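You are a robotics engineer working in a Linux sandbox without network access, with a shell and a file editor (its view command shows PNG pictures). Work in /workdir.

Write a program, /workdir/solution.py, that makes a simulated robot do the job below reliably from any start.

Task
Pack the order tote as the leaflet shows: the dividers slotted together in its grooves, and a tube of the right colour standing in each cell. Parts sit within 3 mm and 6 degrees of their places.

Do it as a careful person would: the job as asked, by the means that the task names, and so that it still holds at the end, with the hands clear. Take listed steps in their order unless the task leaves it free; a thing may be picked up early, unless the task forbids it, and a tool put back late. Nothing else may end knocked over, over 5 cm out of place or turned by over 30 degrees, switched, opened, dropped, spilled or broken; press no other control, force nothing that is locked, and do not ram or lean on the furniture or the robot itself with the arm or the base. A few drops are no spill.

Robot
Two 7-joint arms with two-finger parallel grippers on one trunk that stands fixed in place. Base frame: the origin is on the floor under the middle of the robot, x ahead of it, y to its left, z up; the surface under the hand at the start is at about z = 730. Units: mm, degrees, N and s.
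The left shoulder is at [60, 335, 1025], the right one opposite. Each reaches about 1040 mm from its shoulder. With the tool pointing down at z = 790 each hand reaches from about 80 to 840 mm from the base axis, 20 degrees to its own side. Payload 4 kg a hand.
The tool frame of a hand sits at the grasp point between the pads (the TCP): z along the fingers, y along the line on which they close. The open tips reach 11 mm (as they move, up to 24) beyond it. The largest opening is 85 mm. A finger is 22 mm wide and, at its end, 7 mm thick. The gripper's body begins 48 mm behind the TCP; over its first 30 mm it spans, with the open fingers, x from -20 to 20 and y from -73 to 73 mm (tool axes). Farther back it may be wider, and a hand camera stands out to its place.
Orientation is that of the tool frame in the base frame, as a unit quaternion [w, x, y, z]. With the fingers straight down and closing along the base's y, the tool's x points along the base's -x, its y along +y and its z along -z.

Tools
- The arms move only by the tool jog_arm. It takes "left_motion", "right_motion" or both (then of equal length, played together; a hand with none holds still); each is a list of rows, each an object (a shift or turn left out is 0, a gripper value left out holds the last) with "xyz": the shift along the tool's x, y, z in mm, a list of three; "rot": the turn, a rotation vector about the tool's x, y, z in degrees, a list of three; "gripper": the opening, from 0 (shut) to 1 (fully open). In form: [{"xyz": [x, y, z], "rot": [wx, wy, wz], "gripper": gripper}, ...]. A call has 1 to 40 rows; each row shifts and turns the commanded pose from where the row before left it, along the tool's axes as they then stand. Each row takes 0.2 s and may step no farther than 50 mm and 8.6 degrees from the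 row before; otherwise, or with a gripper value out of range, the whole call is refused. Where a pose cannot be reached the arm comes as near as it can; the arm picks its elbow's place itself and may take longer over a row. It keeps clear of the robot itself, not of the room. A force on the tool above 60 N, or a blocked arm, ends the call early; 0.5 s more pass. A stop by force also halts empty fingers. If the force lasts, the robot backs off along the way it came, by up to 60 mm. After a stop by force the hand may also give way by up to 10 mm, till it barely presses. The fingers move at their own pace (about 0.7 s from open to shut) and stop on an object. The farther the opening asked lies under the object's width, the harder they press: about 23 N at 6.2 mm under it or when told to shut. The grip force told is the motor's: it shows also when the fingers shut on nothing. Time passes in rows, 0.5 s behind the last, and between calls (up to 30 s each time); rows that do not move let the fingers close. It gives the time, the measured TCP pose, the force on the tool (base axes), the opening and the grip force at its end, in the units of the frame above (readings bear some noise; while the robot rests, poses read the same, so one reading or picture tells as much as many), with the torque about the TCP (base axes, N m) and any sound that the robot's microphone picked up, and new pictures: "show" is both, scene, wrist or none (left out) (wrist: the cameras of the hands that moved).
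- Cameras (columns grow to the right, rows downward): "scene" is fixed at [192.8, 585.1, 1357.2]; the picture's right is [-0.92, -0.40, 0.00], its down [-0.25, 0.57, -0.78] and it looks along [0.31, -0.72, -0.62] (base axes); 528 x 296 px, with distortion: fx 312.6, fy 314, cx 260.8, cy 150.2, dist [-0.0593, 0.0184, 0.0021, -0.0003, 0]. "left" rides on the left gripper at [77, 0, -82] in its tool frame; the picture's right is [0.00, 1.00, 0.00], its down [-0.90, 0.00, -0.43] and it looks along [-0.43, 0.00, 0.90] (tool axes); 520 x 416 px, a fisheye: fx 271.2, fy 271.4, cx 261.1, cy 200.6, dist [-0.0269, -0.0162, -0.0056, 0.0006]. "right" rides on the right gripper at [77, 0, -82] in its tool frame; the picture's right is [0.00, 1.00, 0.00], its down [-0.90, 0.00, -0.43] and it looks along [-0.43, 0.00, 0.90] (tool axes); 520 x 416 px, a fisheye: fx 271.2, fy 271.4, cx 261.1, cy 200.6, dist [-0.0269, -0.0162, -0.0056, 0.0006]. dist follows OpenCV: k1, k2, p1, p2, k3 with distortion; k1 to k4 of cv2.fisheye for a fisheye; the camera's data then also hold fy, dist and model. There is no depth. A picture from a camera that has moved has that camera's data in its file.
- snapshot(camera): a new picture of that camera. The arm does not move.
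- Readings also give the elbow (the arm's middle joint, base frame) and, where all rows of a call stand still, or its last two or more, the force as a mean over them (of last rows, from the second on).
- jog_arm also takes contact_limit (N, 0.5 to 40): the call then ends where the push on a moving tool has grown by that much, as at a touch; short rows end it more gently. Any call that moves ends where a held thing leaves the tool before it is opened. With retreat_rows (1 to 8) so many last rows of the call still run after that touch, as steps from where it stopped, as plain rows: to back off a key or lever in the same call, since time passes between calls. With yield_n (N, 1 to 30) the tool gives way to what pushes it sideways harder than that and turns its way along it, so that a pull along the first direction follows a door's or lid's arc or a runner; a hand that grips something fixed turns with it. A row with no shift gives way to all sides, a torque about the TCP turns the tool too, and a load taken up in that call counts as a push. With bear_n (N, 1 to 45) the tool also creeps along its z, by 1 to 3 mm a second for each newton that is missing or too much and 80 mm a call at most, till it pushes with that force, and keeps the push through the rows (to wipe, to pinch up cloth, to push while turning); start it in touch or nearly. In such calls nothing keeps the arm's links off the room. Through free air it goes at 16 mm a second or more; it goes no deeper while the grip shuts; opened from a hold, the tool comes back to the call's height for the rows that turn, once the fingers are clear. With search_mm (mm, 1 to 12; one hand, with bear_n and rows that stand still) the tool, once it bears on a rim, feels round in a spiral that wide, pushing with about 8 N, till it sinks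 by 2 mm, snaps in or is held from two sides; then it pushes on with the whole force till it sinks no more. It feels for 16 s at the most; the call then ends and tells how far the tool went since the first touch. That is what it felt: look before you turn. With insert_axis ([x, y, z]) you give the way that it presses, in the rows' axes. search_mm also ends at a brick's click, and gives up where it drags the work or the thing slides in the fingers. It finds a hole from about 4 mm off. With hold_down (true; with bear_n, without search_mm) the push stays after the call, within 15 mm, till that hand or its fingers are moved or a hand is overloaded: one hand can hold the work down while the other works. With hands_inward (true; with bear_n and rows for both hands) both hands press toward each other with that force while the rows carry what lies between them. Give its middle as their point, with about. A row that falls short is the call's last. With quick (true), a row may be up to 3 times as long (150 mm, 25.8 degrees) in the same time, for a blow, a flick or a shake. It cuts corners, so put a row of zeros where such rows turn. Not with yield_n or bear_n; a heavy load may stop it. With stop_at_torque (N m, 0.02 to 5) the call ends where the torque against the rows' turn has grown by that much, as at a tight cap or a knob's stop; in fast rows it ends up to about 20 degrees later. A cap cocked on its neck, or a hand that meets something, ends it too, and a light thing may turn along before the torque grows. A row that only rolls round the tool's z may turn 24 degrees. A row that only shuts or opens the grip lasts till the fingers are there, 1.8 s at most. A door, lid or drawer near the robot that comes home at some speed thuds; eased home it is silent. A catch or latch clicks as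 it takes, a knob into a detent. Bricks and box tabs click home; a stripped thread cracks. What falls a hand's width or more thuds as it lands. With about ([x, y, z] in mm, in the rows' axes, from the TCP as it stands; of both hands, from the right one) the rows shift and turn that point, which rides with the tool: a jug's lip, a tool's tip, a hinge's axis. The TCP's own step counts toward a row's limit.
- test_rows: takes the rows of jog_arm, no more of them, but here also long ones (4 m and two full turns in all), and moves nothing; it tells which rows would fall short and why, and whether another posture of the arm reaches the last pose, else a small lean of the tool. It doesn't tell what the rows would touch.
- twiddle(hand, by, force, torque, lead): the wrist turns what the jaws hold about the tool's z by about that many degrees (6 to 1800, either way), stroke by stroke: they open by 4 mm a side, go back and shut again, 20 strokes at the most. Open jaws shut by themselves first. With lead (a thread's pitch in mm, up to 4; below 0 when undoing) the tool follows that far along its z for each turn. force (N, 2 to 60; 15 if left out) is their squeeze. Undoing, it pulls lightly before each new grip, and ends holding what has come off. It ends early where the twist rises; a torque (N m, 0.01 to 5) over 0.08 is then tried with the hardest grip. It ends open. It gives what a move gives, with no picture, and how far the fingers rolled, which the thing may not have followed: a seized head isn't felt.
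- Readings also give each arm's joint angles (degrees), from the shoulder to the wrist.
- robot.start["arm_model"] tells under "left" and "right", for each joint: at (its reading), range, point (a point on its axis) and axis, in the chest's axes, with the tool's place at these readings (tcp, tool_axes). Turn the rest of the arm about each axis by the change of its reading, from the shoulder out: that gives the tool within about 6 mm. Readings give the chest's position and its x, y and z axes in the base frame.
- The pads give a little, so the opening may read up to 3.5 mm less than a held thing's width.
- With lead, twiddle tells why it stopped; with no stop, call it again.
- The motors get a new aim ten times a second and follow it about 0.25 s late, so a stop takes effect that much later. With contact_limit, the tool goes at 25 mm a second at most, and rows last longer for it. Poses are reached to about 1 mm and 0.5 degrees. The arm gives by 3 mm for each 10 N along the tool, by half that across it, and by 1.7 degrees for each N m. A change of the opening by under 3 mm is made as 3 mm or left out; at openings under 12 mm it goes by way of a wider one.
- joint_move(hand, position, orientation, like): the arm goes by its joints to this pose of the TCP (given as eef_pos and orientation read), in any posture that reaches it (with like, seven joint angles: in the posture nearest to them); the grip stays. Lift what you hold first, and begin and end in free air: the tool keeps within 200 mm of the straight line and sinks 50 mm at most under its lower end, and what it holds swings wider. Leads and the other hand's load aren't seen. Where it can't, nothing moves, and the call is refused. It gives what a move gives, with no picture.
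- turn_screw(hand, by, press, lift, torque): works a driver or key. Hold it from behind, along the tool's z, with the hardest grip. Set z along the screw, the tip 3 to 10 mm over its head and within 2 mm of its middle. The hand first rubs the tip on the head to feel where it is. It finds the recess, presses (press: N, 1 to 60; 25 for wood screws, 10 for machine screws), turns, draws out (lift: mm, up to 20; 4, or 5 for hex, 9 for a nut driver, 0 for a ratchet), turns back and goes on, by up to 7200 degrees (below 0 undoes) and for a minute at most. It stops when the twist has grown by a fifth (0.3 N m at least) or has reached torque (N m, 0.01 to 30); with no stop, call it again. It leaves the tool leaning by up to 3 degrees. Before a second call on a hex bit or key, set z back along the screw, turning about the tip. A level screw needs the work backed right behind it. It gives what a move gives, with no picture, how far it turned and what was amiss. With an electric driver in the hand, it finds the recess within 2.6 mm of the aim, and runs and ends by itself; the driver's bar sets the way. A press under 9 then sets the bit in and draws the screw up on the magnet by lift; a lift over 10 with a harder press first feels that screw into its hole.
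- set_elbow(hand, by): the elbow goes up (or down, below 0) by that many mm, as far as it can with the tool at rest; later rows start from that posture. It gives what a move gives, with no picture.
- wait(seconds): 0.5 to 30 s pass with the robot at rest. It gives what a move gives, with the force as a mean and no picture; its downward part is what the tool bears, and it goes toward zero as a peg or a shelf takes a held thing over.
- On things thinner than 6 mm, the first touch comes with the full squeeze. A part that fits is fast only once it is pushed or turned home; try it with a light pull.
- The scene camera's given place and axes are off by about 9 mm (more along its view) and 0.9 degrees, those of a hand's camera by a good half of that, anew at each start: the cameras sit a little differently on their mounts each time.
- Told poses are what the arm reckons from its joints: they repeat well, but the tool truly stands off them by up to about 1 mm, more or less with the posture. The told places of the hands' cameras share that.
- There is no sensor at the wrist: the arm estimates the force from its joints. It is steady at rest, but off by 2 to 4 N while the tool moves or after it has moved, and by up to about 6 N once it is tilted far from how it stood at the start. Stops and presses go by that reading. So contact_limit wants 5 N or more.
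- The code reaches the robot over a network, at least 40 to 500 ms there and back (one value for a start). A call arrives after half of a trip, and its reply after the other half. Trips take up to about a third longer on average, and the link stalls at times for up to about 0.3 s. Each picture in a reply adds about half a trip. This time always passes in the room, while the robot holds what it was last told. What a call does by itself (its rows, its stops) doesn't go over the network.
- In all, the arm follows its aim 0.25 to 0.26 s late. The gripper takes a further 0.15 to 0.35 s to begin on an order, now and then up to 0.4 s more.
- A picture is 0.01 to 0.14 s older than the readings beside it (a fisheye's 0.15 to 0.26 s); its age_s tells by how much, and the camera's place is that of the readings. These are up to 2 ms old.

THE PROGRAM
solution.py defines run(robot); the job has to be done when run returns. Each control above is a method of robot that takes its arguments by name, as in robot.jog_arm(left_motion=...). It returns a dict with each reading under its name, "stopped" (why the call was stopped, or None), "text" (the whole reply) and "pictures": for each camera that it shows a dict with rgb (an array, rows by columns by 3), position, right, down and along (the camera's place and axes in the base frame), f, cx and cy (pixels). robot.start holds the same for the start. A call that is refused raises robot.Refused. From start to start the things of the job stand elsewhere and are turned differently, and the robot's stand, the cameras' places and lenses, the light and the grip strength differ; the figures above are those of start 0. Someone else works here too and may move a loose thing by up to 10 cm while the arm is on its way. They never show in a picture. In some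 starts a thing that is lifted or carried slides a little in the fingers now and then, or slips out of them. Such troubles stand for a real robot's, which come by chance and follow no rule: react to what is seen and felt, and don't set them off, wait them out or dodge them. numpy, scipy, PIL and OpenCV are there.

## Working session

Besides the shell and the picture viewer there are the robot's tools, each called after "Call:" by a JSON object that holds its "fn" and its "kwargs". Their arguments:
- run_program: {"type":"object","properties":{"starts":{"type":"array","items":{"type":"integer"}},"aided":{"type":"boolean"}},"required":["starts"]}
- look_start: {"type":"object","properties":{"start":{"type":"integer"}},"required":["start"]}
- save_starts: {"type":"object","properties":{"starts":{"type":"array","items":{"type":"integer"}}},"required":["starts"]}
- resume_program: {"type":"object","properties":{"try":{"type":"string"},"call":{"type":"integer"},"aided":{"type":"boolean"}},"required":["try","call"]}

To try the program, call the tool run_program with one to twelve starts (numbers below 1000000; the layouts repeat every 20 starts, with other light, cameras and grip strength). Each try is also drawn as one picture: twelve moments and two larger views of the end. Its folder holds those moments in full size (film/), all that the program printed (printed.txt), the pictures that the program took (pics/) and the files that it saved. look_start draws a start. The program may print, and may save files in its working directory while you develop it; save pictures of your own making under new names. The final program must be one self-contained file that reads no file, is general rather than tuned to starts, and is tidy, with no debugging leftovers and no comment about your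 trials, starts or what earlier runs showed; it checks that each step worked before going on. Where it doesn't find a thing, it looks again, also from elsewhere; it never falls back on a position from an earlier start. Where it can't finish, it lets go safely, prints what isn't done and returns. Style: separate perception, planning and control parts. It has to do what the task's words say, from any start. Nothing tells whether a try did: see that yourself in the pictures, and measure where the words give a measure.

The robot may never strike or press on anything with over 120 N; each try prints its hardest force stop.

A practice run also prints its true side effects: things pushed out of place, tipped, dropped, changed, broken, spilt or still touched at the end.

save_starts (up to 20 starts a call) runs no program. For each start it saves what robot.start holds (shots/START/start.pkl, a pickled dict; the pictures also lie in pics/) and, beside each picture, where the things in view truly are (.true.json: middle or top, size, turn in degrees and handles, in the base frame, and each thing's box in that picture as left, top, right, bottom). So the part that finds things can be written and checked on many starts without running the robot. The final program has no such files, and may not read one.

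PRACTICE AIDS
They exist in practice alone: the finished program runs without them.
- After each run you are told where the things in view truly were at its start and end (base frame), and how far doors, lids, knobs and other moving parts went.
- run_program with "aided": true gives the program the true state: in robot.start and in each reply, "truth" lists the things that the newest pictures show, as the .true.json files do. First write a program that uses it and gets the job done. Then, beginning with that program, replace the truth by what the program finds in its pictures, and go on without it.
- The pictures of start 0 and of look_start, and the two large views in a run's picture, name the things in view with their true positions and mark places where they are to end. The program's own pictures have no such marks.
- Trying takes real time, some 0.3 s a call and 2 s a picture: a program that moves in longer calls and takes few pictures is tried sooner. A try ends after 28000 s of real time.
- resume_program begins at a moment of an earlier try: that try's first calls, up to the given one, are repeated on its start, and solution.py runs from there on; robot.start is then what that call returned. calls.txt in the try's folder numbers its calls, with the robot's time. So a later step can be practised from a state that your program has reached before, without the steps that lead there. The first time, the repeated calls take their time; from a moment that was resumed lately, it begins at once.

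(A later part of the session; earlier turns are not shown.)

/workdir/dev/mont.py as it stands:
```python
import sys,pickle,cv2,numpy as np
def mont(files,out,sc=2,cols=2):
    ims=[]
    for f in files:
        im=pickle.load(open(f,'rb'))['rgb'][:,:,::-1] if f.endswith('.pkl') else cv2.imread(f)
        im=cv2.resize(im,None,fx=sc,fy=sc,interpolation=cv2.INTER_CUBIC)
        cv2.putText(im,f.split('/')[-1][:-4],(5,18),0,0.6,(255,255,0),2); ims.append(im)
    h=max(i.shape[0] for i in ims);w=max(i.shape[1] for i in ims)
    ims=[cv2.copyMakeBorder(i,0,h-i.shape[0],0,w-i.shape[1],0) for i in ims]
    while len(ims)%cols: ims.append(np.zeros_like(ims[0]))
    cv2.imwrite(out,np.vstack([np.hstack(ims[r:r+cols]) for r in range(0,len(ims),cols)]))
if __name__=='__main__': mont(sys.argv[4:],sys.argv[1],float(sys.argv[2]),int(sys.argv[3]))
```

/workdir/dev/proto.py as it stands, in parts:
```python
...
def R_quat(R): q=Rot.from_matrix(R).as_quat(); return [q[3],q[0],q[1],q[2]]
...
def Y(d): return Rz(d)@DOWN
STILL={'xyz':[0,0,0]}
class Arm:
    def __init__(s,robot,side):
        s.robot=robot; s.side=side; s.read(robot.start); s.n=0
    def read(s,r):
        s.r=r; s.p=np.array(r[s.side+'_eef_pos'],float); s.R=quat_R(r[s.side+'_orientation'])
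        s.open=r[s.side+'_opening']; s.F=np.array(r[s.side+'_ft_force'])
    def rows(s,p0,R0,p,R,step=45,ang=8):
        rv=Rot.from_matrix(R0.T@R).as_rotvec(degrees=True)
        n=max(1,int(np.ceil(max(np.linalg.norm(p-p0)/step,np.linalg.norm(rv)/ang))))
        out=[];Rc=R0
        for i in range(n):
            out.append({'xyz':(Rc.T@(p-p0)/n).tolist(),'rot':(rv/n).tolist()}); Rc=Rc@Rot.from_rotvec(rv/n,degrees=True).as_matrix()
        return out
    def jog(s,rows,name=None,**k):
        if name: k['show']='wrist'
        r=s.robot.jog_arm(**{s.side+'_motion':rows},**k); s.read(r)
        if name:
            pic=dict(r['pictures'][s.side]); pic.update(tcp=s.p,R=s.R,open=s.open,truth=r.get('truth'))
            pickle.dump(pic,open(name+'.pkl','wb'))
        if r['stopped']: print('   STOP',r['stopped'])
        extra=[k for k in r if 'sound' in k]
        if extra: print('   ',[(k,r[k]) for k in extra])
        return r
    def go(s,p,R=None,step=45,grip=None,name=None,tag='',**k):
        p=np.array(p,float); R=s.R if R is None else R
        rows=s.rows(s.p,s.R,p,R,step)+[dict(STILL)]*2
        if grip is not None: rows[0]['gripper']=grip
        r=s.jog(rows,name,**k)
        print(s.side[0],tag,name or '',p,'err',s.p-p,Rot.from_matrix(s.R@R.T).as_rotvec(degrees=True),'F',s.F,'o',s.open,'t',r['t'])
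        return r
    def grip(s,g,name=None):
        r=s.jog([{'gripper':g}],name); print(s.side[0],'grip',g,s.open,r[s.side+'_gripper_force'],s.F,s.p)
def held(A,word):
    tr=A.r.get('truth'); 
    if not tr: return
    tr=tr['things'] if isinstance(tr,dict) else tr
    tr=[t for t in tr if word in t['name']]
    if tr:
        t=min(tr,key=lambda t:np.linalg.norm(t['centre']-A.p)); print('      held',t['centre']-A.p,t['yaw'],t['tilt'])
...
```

Call:
{"fn": "run_program", "kwargs": {"starts": [0], "aided": true}}

```text
start 0: the program ran to its end; ended at 424 s after 176 calls; force stops 0; side effects: none; picture: runs/006_start0/film.png
truly, at the start (base frame, mm): long divider middle [360.0, -325.0, 763.0], turned -90.0 degrees; long divider middle [495.0, -325.0, 763.0], turned -90.0 degrees; short divider middle [315.0, -325.0, 763.0], turned -90.0 degrees; short divider middle [405.0, -325.0, 763.0], turned -90.0 degrees; short divider middle [450.0, -325.0, 763.0], turned -90.0 degrees; red capped tube middle [510.0, 225.0, 777.0], turned -42.0 degrees; red capped tube middle [370.0, 226.0, 777.0], turned -55.0 degrees; blue capped tube middle [369.0, 88.0, 777.0], turned -34.0 degrees; green capped tube middle [369.0, 156.0, 777.0], turned -77.0 degrees; yellow capped tube middle [442.0, 89.0, 777.0], turned -70.0 degrees; red capped tube middle [440.0, 159.0, 777.0], turned -91.0 degrees; blue capped tube middle [512.0, 90.0, 777.0], turned -108.0 degrees; blue capped tube middle [510.0, 159.0, 777.0], turned -73.0 degrees; yellow capped tube middle [300.0, 224.0, 777.0], turned -118.0 degrees; yellow capped tube middle [440.0, 224.0, 777.0], turned -69.0 degrees; red capped tube middle [299.0, 90.0, 777.0], turned -67.0 degrees
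truly, at the end (base frame, mm): long divider middle [462.0, -75.0, 767.0], turned -90.0 degrees; long divider middle [495.0, -327.0, 763.0], turned -90.0 degrees; short divider middle [441.0, -33.0, 767.0], turned 180.0 degrees; short divider middle [441.0, -75.0, 767.0], turned 180.0 degrees; short divider middle [441.0, -117.0, 767.0], turned 180.0 degrees; red capped tube middle [440.0, -54.0, 781.0], turned -42.0 degrees; red capped tube middle [399.0, -96.0, 781.0], turned -55.0 degrees; blue capped tube middle [482.0, -96.0, 781.0], turned -33.0 degrees; green capped tube middle [482.0, -138.0, 781.0], turned -77.0 degrees; yellow capped tube middle [439.0, -12.0, 781.0], turned -70.0 degrees; red capped tube middle [483.0, -55.0, 781.0], turned -91.0 degrees; blue capped tube middle [441.0, -97.0, 781.0], turned -107.0 degrees; blue capped tube middle [440.0, -138.0, 781.0], turned -74.0 degrees; yellow capped tube middle [399.0, -11.0, 781.0], turned -118.0 degrees; yellow capped tube middle [399.0, -54.0, 781.0], turned -69.0 degrees; red capped tube middle [481.0, -12.0, 781.0], turned -67.0 degrees
 t09f [398. -54. 890.] err [-1.1 -0.1  0.3] [ 0.4 -0.   0. ] F [ 0.4  0.4 -1.2] o 40.1 t 372.1
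l  t10a [370. 226. 890.] err [ 0.3 -0.3 -0.6] [ 0.  -0.3 -0. ] F [-1.   0.1 -0.6] o 50.9 t 374.9
l   [370. 226. 819.] err [-0.5  0.5 -0.5] [-0.1  0.3 -0. ] F [0.2 0.7 0.4] o 50.9 t 376.9
l grip 0 33.1 23.1 [0.4 0.5 0.4] [369.5 226.5 818.7]
      held [  0.5  -0.5 -41.7] -55.0 0
l   [370. 226. 910.] err [ 0.1 -0.5 -0.1] [-0.1  0.3 -0. ] F [-1.2 -0.3 -1.1] o 33.1 t 381.2
l   [398. -96. 910.] err [ 0.7  0.4 -0.4] [ 0.1 -0.1 -0. ] F [-0.2 -0.2 -0.5] o 33.1 t 384.5
l  t10d [398. -96. 905.] err [-0.3 -0.1  0.2] [ 0.1 -0.1 -0. ] F [-0.1  0.1 -0.3] o 33.1 t 386.0
      held [  1.3   0.1 -41.2] -55.0 0
l   [398. -96. 835.] err [ 0.2 -0.3  0. ] [ 0.1 -0.1 -0. ] F [-0.8  0.4 -1.7] o 33.1 t 390.3
   STOP stopped in row 7 (left hand): the force on the tool changed by as much as was asked; the commanded pose now lies on the row's line, as far along as the tool got
l  t10e [398. -96. 816.] err [0.1 0.2 6.6] [ 0.1 -0.1 -0. ] F [-2.2  0.   1.4] o 33.1 t 392.7
      held [  0.9  -0.2 -41.6] -55.0 0
l grip 0.47 39.6 0.0 [-2.1  0.3  0.9] [397.8 -96.  822.5]
l  t10f [398. -96. 890.] err [ 0.1 -0.1  0.6] [0. 0. 0.] F [-1.4  1.4  0.2] o 39.6 t 396.3
l  t11a [299. 156. 890.] err [-1.6 -0.6 -0.2] [ 0.2 -0.2  0.1] F [-1.5 -0.3 -0.7] o 51.6 t 399.2
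l   [299. 156. 819.] err [-0.1  0.4 -0.1] [-0.1  0.   0.1] F [-1.3 -0.1  0.3] o 51.6 t 401.1
l grip 0 34.1 22.8 [-1.  -0.2  0.4] [298.9 156.4 819.2]
      held [ 100.1 -167.4  -38.2] -118.0 0
l   [299. 156. 910.] err [-0.6 -0.2  0.2] [0.  0.  0.1] F [-0.9  0.6 -0.6] o 34.1 t 405.4
l   [ 398. -138.  910.] err [ 0.3 -0.6 -1.2] [-0.1  0.   0.1] F [0.5 0.3 0.7] o 33.6 t 408.5
l  t11d [ 398. -138.  905.] err [-0.2  0.4  0.7] [-0.1  0.   0.1] F [0.5 0.6 0.4] o 33.6 t 410.0
      held [   1.2   41.6 -124.7] -55.0 0
l   [ 398. -138.  835.] err [ 0.5  0.2 -0.2] [ 0.2 -0.3 -0. ] F [-1.3  0.6  0.5] o 33.6 t 414.4
   STOP stopped in row 8 (left hand): the force on the tool changed by as much as was asked; the commanded pose now lies on the row's line, as far along as the tool got
l  t11e [ 398. -138.  816.] err [ 1.2 -0.3  7.1] [ 0.   0.1 -0. ] F [0.  0.4 0.2] o 33.6 t 416.9
      held [ 40.8   0.3 -42.1] -74.0 0
l grip 0.47 39.6 0.0 [0.2 0.2 0. ] [ 399.2 -138.3  823.1]
l  t11f [ 398. -138.  890.] err [-0.3  0.1  0.2] [0. 0. 0.] F [-1.3  1.2 -0.1] o 39.6 t 420.9
l  end [440. -75. 900.] err [ 0.   0.2 -0.5] [-0.2 -0.3  0.2] F [-1.7  1.2  0. ] o 85.2 t 423.6
```

```bash
cd /workdir; head -75 runs/006_start0/printed.txt | cut -c1-170
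```

```text
[-16.2, 8.4, -18.2, 106.9, 2.9, 65.1, 87.0] [-0.3, 8.0, -5.6, 107.0, 0.8, 65.2, 84.4]
r  T0 [440. -75. 900.] err [0.3 0.9 0. ] [ 0.1 -0.1 -0. ] F [-1.6  0.2 -0.5] o 85.2 t 10.2
r  d0a [ 360. -325.  860.] err [-0.6 -0.8  0.7] [ 0.   0.  -0.1] F [0.1 0.  0.2] o 25.7 t 12.9
r   [ 360. -325.  791.] err [0.  0.2 0.4] [ 0.   0.  -0.1] F [-1.7  0.   0.2] o 25.7 t 14.8
r fix  [ 360. -325.  791.] err [ 0.  -0.2 -0.7] [ 0.   0.  -0.1] F [-1.9  0.3  0.2] o 25.2 t 16.3
r grip 0 2.9 18.3 [-2.   0.3  0.3] [ 360.1 -325.2  790.3]
      held [ -0.1   0.2 -27.3] -90.0 0
r  d0c [ 360. -325.  860.] err [-0.1  0.5  0. ] [ 0.   0.  -0.1] F [ 0.2  0.  -0.1] o 2.9 t 20.2
      held [  0.1  -0.5 -27. ] -90.0 0
r   [461. -75. 855.] err [-0.8  0.2 -0.5] [-0.2 -0.   0.3] F [-1.7 -0.6 -0.2] o 2.9 t 23.5
r fix d0d [461. -75. 850.] err [ 0.  -0.6 -0.2] [ 0.  -0.2 -0.2] F [-1.4  0.2  0.2] o 2.9 t 25.0
      held [  0.    0.6 -27.8] -90.0 0
   STOP stopped in row 13 (right hand): the force on the tool changed by as much as was asked; the commanded pose now lies on the row's line, as far along as the tool got
r  d0e [461. -75. 790.] err [-0.4 -0.5  4.4] [ 0.  -0.2 -0.2] F [-0.7 -0.4  1. ] o 2.9 t 28.7
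      held [ -0.6  -0.5 -27.4] -90.0 0
r grip 0.2 16.8 0.1 [-0.5 -0.3  0.5] [460.6 -75.3 794.4]
r  d0f [461. -75. 860.] err [ 0.  -0.5 -0.1] [0. 0. 0.] F [-0.7  0.5 -0.5] o 16.8 t 32.2
r  d1a [ 495. -325.  860.] err [-0.2  0.3 -0.1] [ 0.  -0.2 -0.2] F [-0.4 -0.1  0.1] o 25.9 t 34.9
r   [ 495. -325.  791.] err [-0.5  0.   0. ] [-0.2  0.2  0.3] F [0.  0.2 0.3] o 25.9 t 36.8
r fix  [ 495. -325.  791.] err [ 0.8  0.3 -0.1] [-0.2  0.2 -0.2] F [-0.1  0.2  0.2] o 25.9 t 38.3
r grip 0 2.9 18.2 [-0.4  0.2  0. ] [ 495.7 -324.7  790.9]
      held [ -0.7  -0.3 -27.9] -90.0 0
   STOP stopped in row 5 (right hand): the held thing left the tool; the commanded pose is now the measured one
r  d1c [ 495. -325.  860.] err [-0.4 -1.2  1. ] [ 0.5 -0.2 -0.2] F [-0.9  0.5 -0.3] o 0.0 t 41.6
      held [  0.4  -0.8 -98. ] -90.0 0
r   [419. -75. 855.] err [ 0.   0.3 -0.7] [ 0.2 -0.1 -0.2] F [ 0.  -0.4 -0.6] o 0.0 t 45.0
r fix d1d [419. -75. 850.] err [-0.2 -0.2 -0.2] [-0.2  0.1  0.5] F [ 0.2 -0.1 -0.3] o 0.0 t 46.5
      held [ 42.2   0.2 -82.8] -90.0 0
r  d1e [419. -75. 790.] err [0.1 0.1 0. ] [-0.2  0.1 -0.2] F [-1.7  0.4  0.3] o 0.0 t 50.4
      held [ 41.9  -0.1 -23. ] -90.0 0
r grip 0.2 16.8 0.0 [-1.7  0.2  0. ] [419.2 -74.9 790.2]
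r  d1f [419. -75. 860.] err [ 0.2 -0.7  0.4] [0. 0. 0.] F [-0.5  0.9 -0.5] o 16.8 t 53.8
r  d2a [ 315. -325.  860.] err [-1.3  0.6 -0.7] [ 0.2  0.  -0.2] F [-0.6  0.6 -0.9] o 25.9 t 56.7
r   [ 315. -325.  791.] err [ 0.6 -0.1 -0.8] [ 0.2  0.  -0.2] F [-0.6  0.3  0.9] o 25.9 t 58.6
r fix  [ 315. -325.  791.] err [-0.2 -0.5  0.3] [ 0.2  0.  -0.2] F [-0.6  0.2  0.5] o 25.9 t 60.1
r grip 0 2.9 18.4 [-0.4  0.7  1.2] [ 314.7 -325.   791.1]
      held [  0.3   0.  -28.1] -90.0 0
r  d2c [ 315. -325.  860.] err [-0.1  0.4  0.1] [-0.1 -0.1  0.2] F [-0.6  0.1 -0.9] o 2.9 t 63.9
      held [  0.1  -0.4 -28.1] -90.0 0
r   [440. -33. 855.] err [ 1.2 -0.4  0.2] [ 0.3  0.1 -0. ] F [-1.6 -0.4 -0.7] o 2.9 t 67.9
r fix d2d [440. -33. 850.] err [-0.4 -0.2  0.2] [-0.2 -0.1 -0. ] F [-1.8  0.2  0.3] o 2.9 t 69.4
      held [  0.4   0.2 -28.2] -180.0 0
   STOP stopped in row 15 (right hand): the force on the tool changed by as much as was asked; the commanded pose now lies on the row's line, as far along as the tool got
r  d2e [440. -33. 790.] err [-0.8 -0.6  5. ] [-0.2 -0.1 -0. ] F [-1.4  0.5  0.6] o 2.9 t 73.5
      held [  0.8  -0.4 -28. ] -180.0 0
r grip 0.2 16.8 0.1 [-1.2  0.9 -0.1] [439.3 -33.6 794.9]
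r  d2f [440. -33. 860.] err [0.4 0.2 0.4] [0. 0. 0.] F [-0.5 -0.2 -0.4] o 16.8 t 76.9
r  d3a [ 405. -325.  860.] err [ 0.2 -0.3 -0.3] [ 0.  -0.2 -0.2] F [-0.4  0.7 -1.6] o 25.9 t 80.8
r   [ 405. -325.  791.] err [-1.3  0.3 -0.2] [-0.1  0.1  0.3] F [-0.1  0.9 -0.6] o 25.9 t 82.8
r fix  [ 405. -325.  791.] err [ 1.  -0.2  0.3] [-0.   0.2 -0.2] F [-0.7  0.9 -0.1] o 25.9 t 84.2
r grip 0 3.1 18.3 [-1.9  1.  -0.2] [ 405.6 -325.2  791.2]
      held [  0.4   0.2 -28.2] -90.0 0
r  d3c [ 405. -325.  860.] err [ 0.7 -0.4 -0.4] [-0.   0.2 -0.2] F [-0.2  1.  -1.7] o 2.9 t 88.2
      held [  0.3   0.4 -27.6] -90.0 0
r   [440. -75. 855.] err [-0.8  0.6  1.3] [ 0.1 -0.3  0.3] F [-0.9  0.4 -0.3] o 2.9 t 92.2
r fix d3d [440. -75. 850.] err [ 0.1 -0.2 -0.6] [-0.1  0.2 -0.2] F [-0.9  1.5  0.6] o 2.9 t 93.7
      held [ -0.1   0.2 -28.4] 180.0 0
   STOP stopped in row 13 (right hand): the force on the tool changed by as much as was asked; the commanded pose now lies on the row's line, as far along as the tool got
r  d3e [440. -75. 790.] err [-0.7 -0.2  5. ] [ 0.  -0.1 -0.2] F [-0.5  0.5  1.4] o 2.9 t 97.5
      held [  0.7   0.2 -28. ] 180.0 0
r grip 0.2 16.8 0.1 [-0.4  0.7  0.8] [439.4 -75.1 795. ]
r  d3f [440. -75. 860.] err [0.5 0.3 0.1] [0. 0. 0.] F [-0.6  0.6 -0.3] o 16.8 t 100.9
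r  d4a [ 450. -325.  860.] err [ 0.2 -0.4  0.4] [-0.2  0.1  0.2] F [-1.1 -0.1  0. ] o 25.9 t 104.8
r   [ 450. -325.  791.] err [-0.4  0.6 -0.4] [ 0.1 -0.1 -0. ] F [-0.6  0.7 -1.5] o 25.9 t 106.8
r fix  [ 450. -325.  791.] err [ 0.2 -0.5 -0.2] [ 0.1 -0.2 -0. ] F [-0.4  1.1 -1.1] o 25.9 t 108.3
r grip 0 2.9 18.4 [-0.4  0.9 -1.2] [ 450.  -325.5  790.7]
      held [  0.    0.5 -27.7] -90.0 0
r  d4c [ 450. -325.  860.] err [ 0.  -0.6  0.2] [ 0.1 -0.2 -0. ] F [-0.9  0.  -0.7] o 2.9 t 112.4
      held [  0.    0.6 -28.2] -90.0 0
r   [ 440. -117.  855.] err [-0.2  0.8  0.2] [-0.2  0.3  0.2] F [-0.6 -0.2 -0.6] o 2.9 t 116.4
r fix d4d [ 440. -117.  850.] err [ 0.2 -0.2  0.3] [ 0.  -0.2 -0.3] F [-1.5 -0.7 -0.1] o 2.9 t 117.9
      held [  0.8   0.2 -27.3] 180.0 0
   STOP stopped in row 14 (right hand): the force on the tool changed by as much as was asked; the commanded pose now lies on the row's line, as far along as the tool got
r  d4e [ 440. -117.  790.] err [ 0.9 -0.3  4.7] [ 0.3  0.1 -0.3] F [-0.5  1.2  0.8] o 2.9 t 121.8
      held [  0.1   0.3 -27.7] 180.0 0
```

```bash
cd /workdir; R=runs/006_start0; python3 dev/mont.py viz/a.png 1.25 3 $R/d0a.pkl $R/d0b.pkl $R/d0c.pkl $R/d0d.pkl $R/d0e.pkl $R/d0f.pkl $R/d3d.pkl $R/d4f.pkl $R/d1c.pkl; python3 dev/mont.py viz/b.png 1.25 3 $R/t00a.pkl $R/t00b.pkl $R/t05d.pkl $R/t05e.pkl $R/t09f.pkl $R/end.pkl; grep -A1 'grip 0 3' $R/printed.txt | grep grip | awk '{print $4}' | xargs; grep -B1 -A1 't..e' $R/printed.txt | grep 't..e ' | cut -c1-110
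```

```text
3.1 34.1 34.1 33.1 33.6 34.1 34.1 33.6 33.6 33.6 34.1 33.1 34.1
l  t00e [482. -12. 816.] err [ 0.4 -0.6  6.9] [ 0.1 -0.   0.1] F [-1.4 -0.1  0.9] o 34.1 t 151.4
l  t01e [482. -54. 816.] err [ 0.7 -0.8  6.9] [-0.1  0.1  0.2] F [-1.9  0.7  0.9] o 34.1 t 175.2
l  t02e [482. -96. 816.] err [0.2 0.  7.2] [-0.2  0.1  0.2] F [0.4 0.1 0.9] o 33.1 t 200.5
l  t03e [ 482. -138.  816.] err [ 0.1 -1.1  7.2] [ 0.4 -0.  -0.2] F [-1.1  0.4  0.5] o 33.6 t 225.1
l  t04e [440. -12. 816.] err [ 0.  -0.3  7.3] [-0.1  0.   0.2] F [-1.1  0.8  0.7] o 34.1 t 248.0
l  t05e [440. -54. 816.] err [-0.2 -0.1  6.9] [ 0.   0.  -0.3] F [-1.   0.5  0.4] o 34.1 t 272.6
l  t06e [440. -96. 816.] err [ 0.3 -1.1  6.6] [ 0.  -0.3 -0.2] F [-0.5  0.7  1.2] o 33.6 t 295.6
l  t07e [ 440. -138.  816.] err [ 0.  -0.2  7.3] [ 0.2  0.2 -0.3] F [ 0.5 -0.1  0.8] o 33.6 t 319.7
l  t08e [398. -12. 816.] err [-0.3  0.1  7.8] [ 0.2 -0.2  0.1] F [-0.5 -1.   0.3] o 33.6 t 344.1
l  t09e [398. -54. 816.] err [ 0.3 -0.1  7.6] [ 0.1  0.1 -0. ] F [-0.1  0.3  0.9] o 34.1 t 368.1
l  t10e [398. -96. 816.] err [0.1 0.2 6.6] [ 0.1 -0.1 -0. ] F [-2.2  0.   1.4] o 33.1 t 392.7
l  t11e [ 398. -138.  816.] err [ 1.2 -0.3  7.1] [ 0.   0.1 -0. ] F [0.  0.4 0.2] o 33.6 t 416.9
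```

View /workdir/viz/a.png

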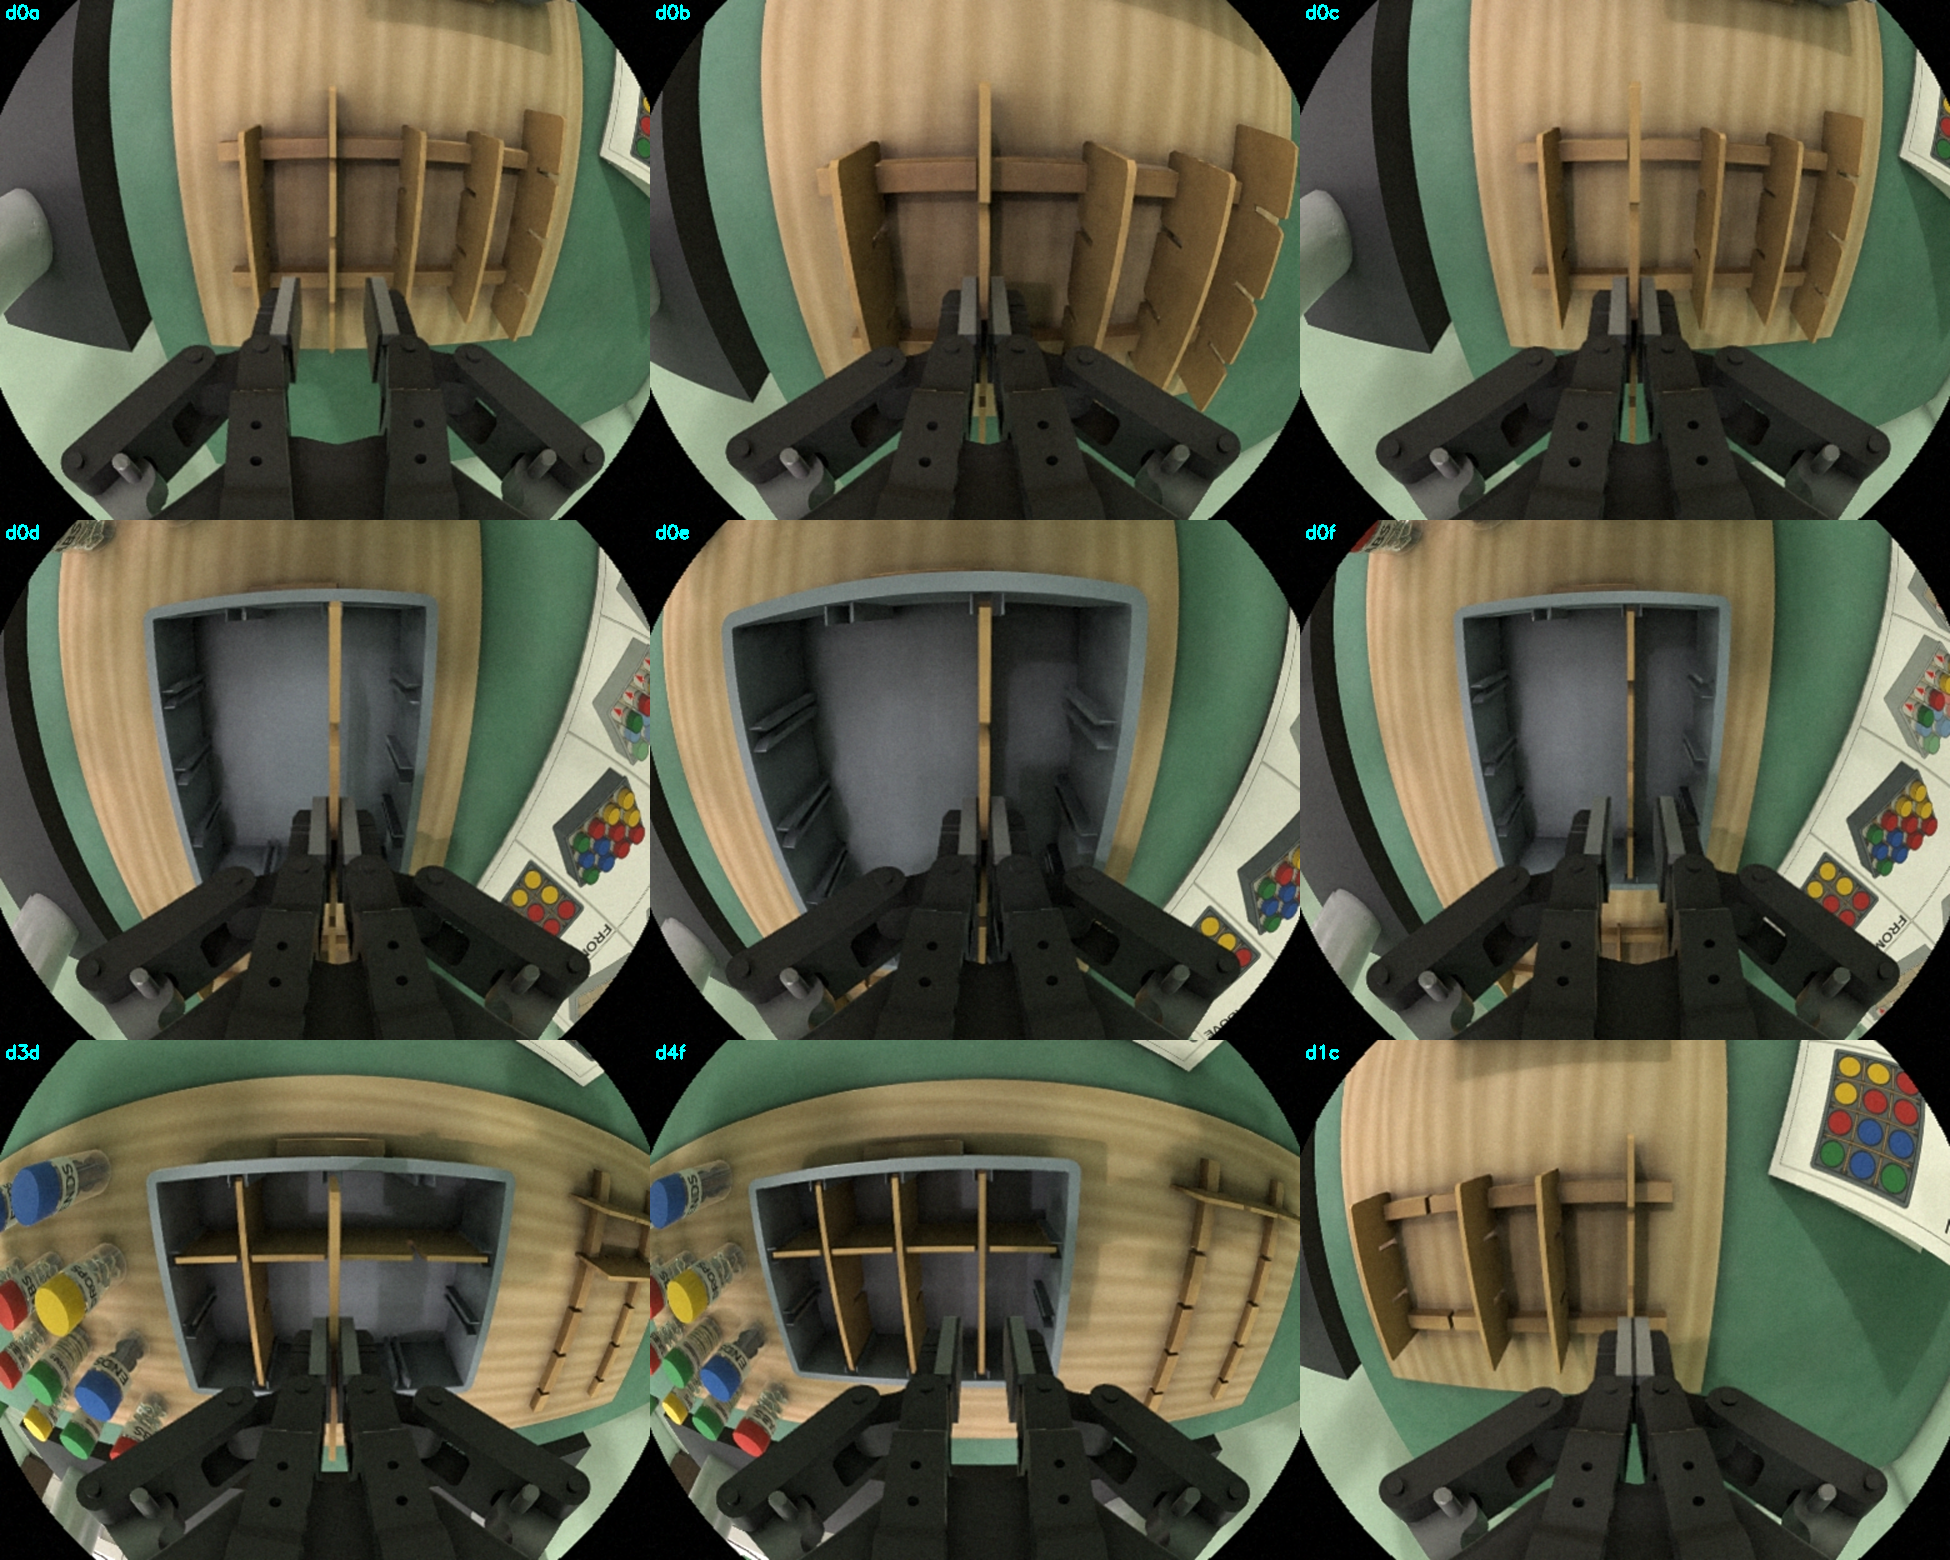

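View /workdir/viz/b.png

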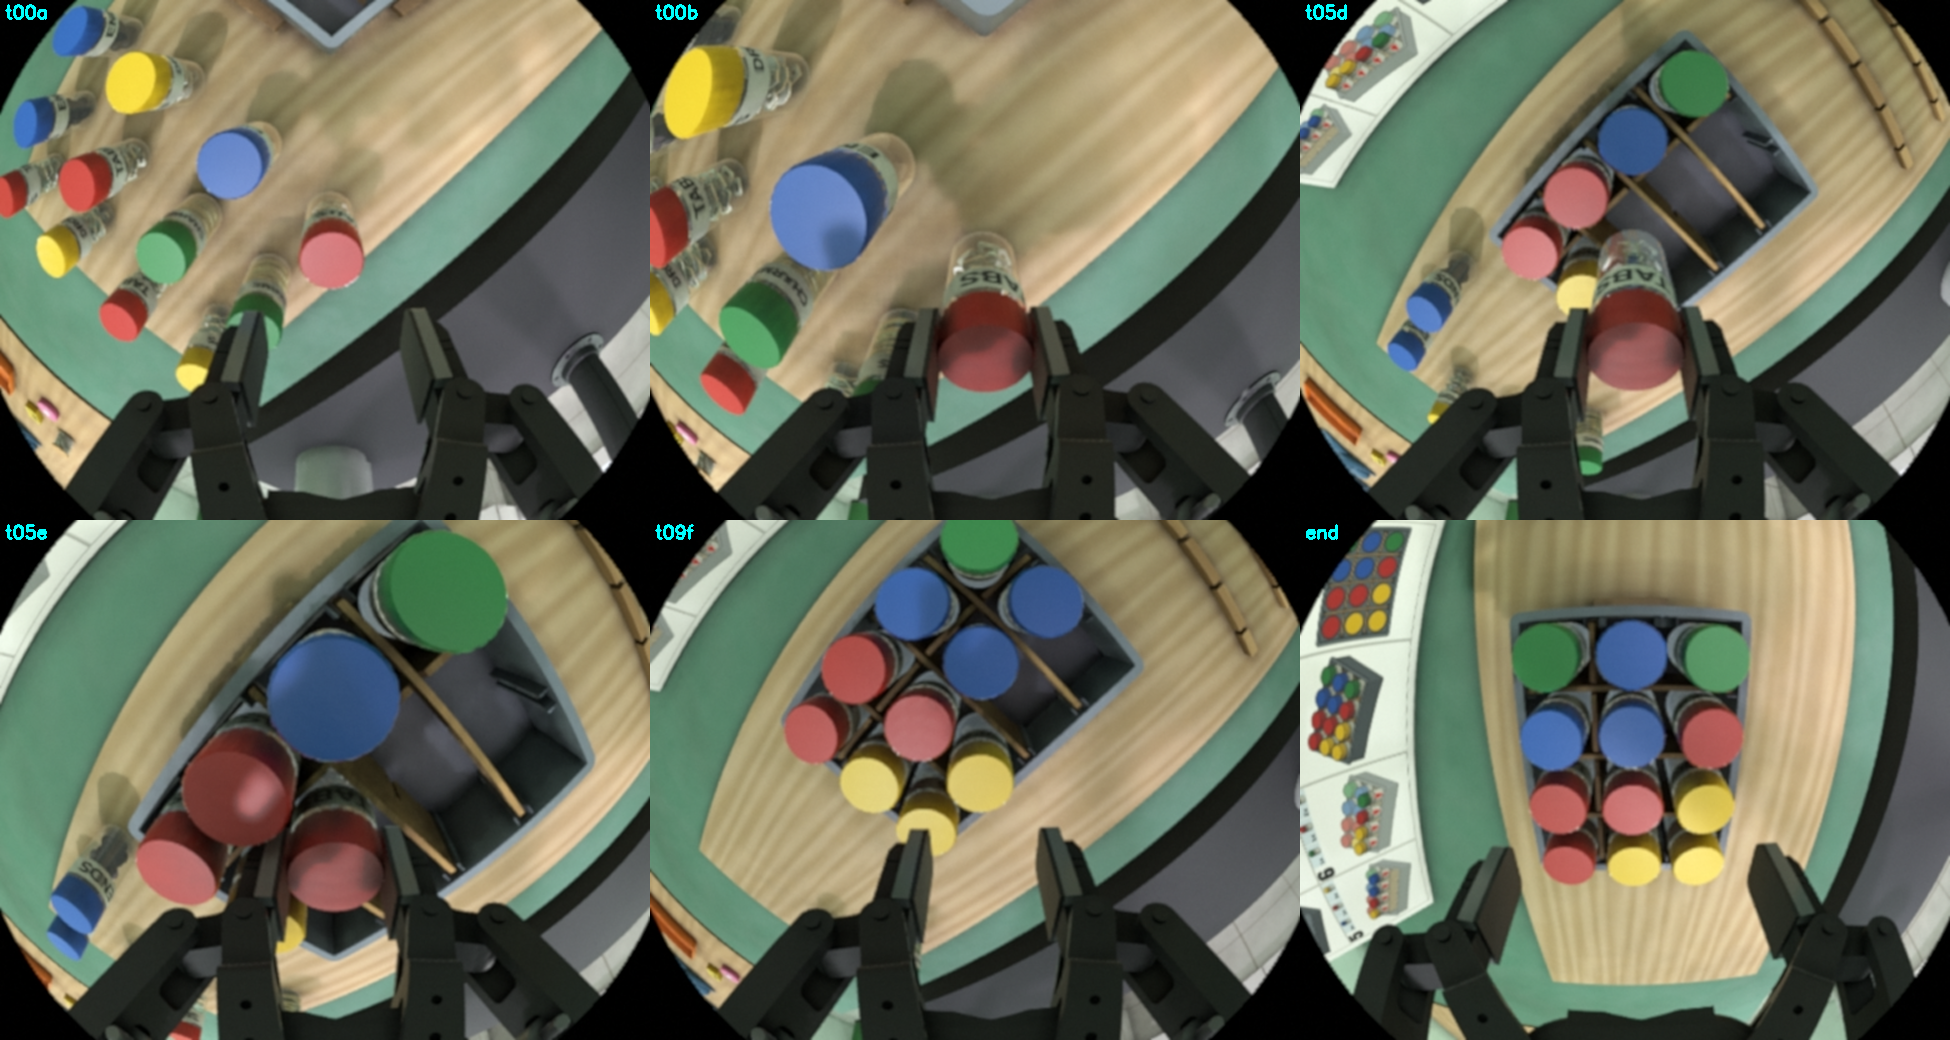

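```bash
cd /workdir
python3 - <<'E'
s=open('/workdir/dev/proto.py').read()
s=s[:s.index('def held')]
s=s.replace("rows=s.rows(s.p,s.R,p,R,step)+[dict(STILL)]*2","rows=s.rows(s.cp,s.cR,p,R,step)+[dict(STILL)]*still")
s=s.replace("name=None,tag='',**k):\n        p=np.array(p,float); R=s.R if R is None else R","name=None,tag='',still=1,**k):\n        p=np.array(p,float); R=s.cR if R is None else R")
s=s.replace("s.read(robot.start); s.n=0","s.read(robot.start); s.sync()\n    def sync(s): s.cp=s.p.copy(); s.cR=s.R.copy()")
s=s.replace("        print(s.side[0],tag,name","        s.cp,s.cR=p,R\n        if r['stopped']: s.sync()\n        print(s.side[0],tag,name")
s=s.replace("        if r['stopped']: print(","        watch(s,r)\n        if r['stopped']: print(")
s+='''
TR=[]; HELD=[None,None]
def things(r):
    tr=r.get('truth') or []
    return tr['things'] if isinstance(tr,dict) else tr
def watch(A,r):
    for t in things(r):
        c=np.array(t['centre']); same=[u for u in TR if u['name']==t['name']]
        if any(np.abs(c-u['centre']).max()<1.5 for u in same): continue
        if HELD[0] is not None and t['name']==HELD[0]['name'] and np.linalg.norm(c-A.p)<75 and A.open>1.5:
            rel=A.R.T@(c-A.p)
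            if HELD[1] is None: HELD[1]=rel
            if np.abs(rel-HELD[1]).max()>1.6 or t['tilt']>0: print('   EV slide',t['name'],rel-HELD[1],'tilt',t['tilt'],'yaw',t['yaw']); HELD[1]=rel
            HELD[0].update(t); continue
        cur=[np.array(v['centre']) for v in things(r) if v['name']==t['name']]
        gone=[u for u in same if min(np.abs(k-u['centre']).max() for k in cur)>=1.5]
        if gone:
            u=HELD[0] if any(HELD[0] is g for g in gone) else min(gone,key=lambda u:np.linalg.norm(c-u['centre']))
            print('   EV move',t['name'],u['centre'],'->',c,'tilt',t['tilt'],'yaw',t['yaw'],'hand',A.p,'t',r['t']); u.update(t)
def run(robot):
    L=Arm(robot,'left'); A=Arm(robot,'right')
    TR.extend(dict(t) for t in things(robot.start))
    dv=[t for t in TR if 'divider' in t['name']]; T=np.mean([t['centre'] for t in dv],0)[:2]+[35,250]
    L.read(robot.joint_move(hand='left',position=[400,330,1000],orientation=R_quat(Y(90)),like=[0,20,0,90,0,70,90])); L.sync()
    A.read(robot.joint_move(hand='right',position=[400,-300,1000],orientation=R_quat(Y(-90)),like=[0,20,0,90,0,70,90])); A.sync()
    lg=[t for t in dv if 'long' in t['name']]; sh=[t for t in dv if 'short' in t['name']]
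    lost=lambda r:'left the tool' in (r['stopped'] or '')
    for i,(t,off,yaw) in enumerate(zip(lg+sh,[(21,0),(-21,0),(0,42),(0,0),(0,-42)],[-90,-90,-180,-180,-180])):
      for k in range(2):
        c=t['centre']
        if t['tilt']>5 or abs(c[2]-763)>2: break
        A.go([c[0],c[1],860],Y(-90),grip=0.3); c=t['centre']; A.go([c[0],c[1],791],Y(-90))
        HELD[:]=t,None; A.grip(0); g=T+off
        if lost(A.go([c[0],c[1],860],Y(-90),step=20)) or lost(A.go([*g,850],Y(yaw),step=30,name=f'd{i}d')) or lost(A.go([*g,790],Y(yaw),step=5,contact_limit=8)):
            HELD[0]=None; A.go(A.p+[0,0,30],name=f'd{i}x'); continue
        A.grip(0.2); HELD[0]=None; A.go([*g,860]); break
    A.go([400,-330,950],Y(-90))
    tb=[t for t in TR if 'tube' in t['name'] and t['tilt']==0]
    L.go([T[0],T[1]+230,950],Y(135),name='U0')
    for i,col in enumerate('RRBGYRBBYYRG'):
      for k in range(2):
        c=[t for t in tb if t['name'][0]==col.lower() and t['tilt']<3 and t['centre'][2]<779]
        if not c: break
        t=min(c,key=lambda t:t['centre'][1]); c=t['centre']
        g=T+[42-42*(i//4),63-42*(i%4)]
        L.go([c[0],c[1],890],Y(135),grip=0.6,name=f't{i:02d}a'); c=t['centre']; L.go([c[0],c[1],890]); L.go([c[0],c[1],c[2]+38+4],Y(135))
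        HELD[:]=t,None; L.grip(0)
        if lost(L.go([c[0],c[1],910],Y(135),step=25)) or lost(L.go([*g,905],Y(135),step=35,name=f't{i:02d}d')) or lost(L.go([*g,816],Y(135),step=5,contact_limit=6)):
            HELD[0]=None; L.go(L.p+[0,0,30],name=f't{i:02d}x'); continue
        L.grip(0.47); HELD[0]=None; tb.remove(t); L.go([*g,890],step=25); break
    L.go([*T,900],Y(90),grip=1,name='end')
    print('\\n'*400)
'''
open('/workdir/solution.py','w').write(s); open('/workdir/dev/proto2.py','w').write(s)
E
```

```text
(no output)
```

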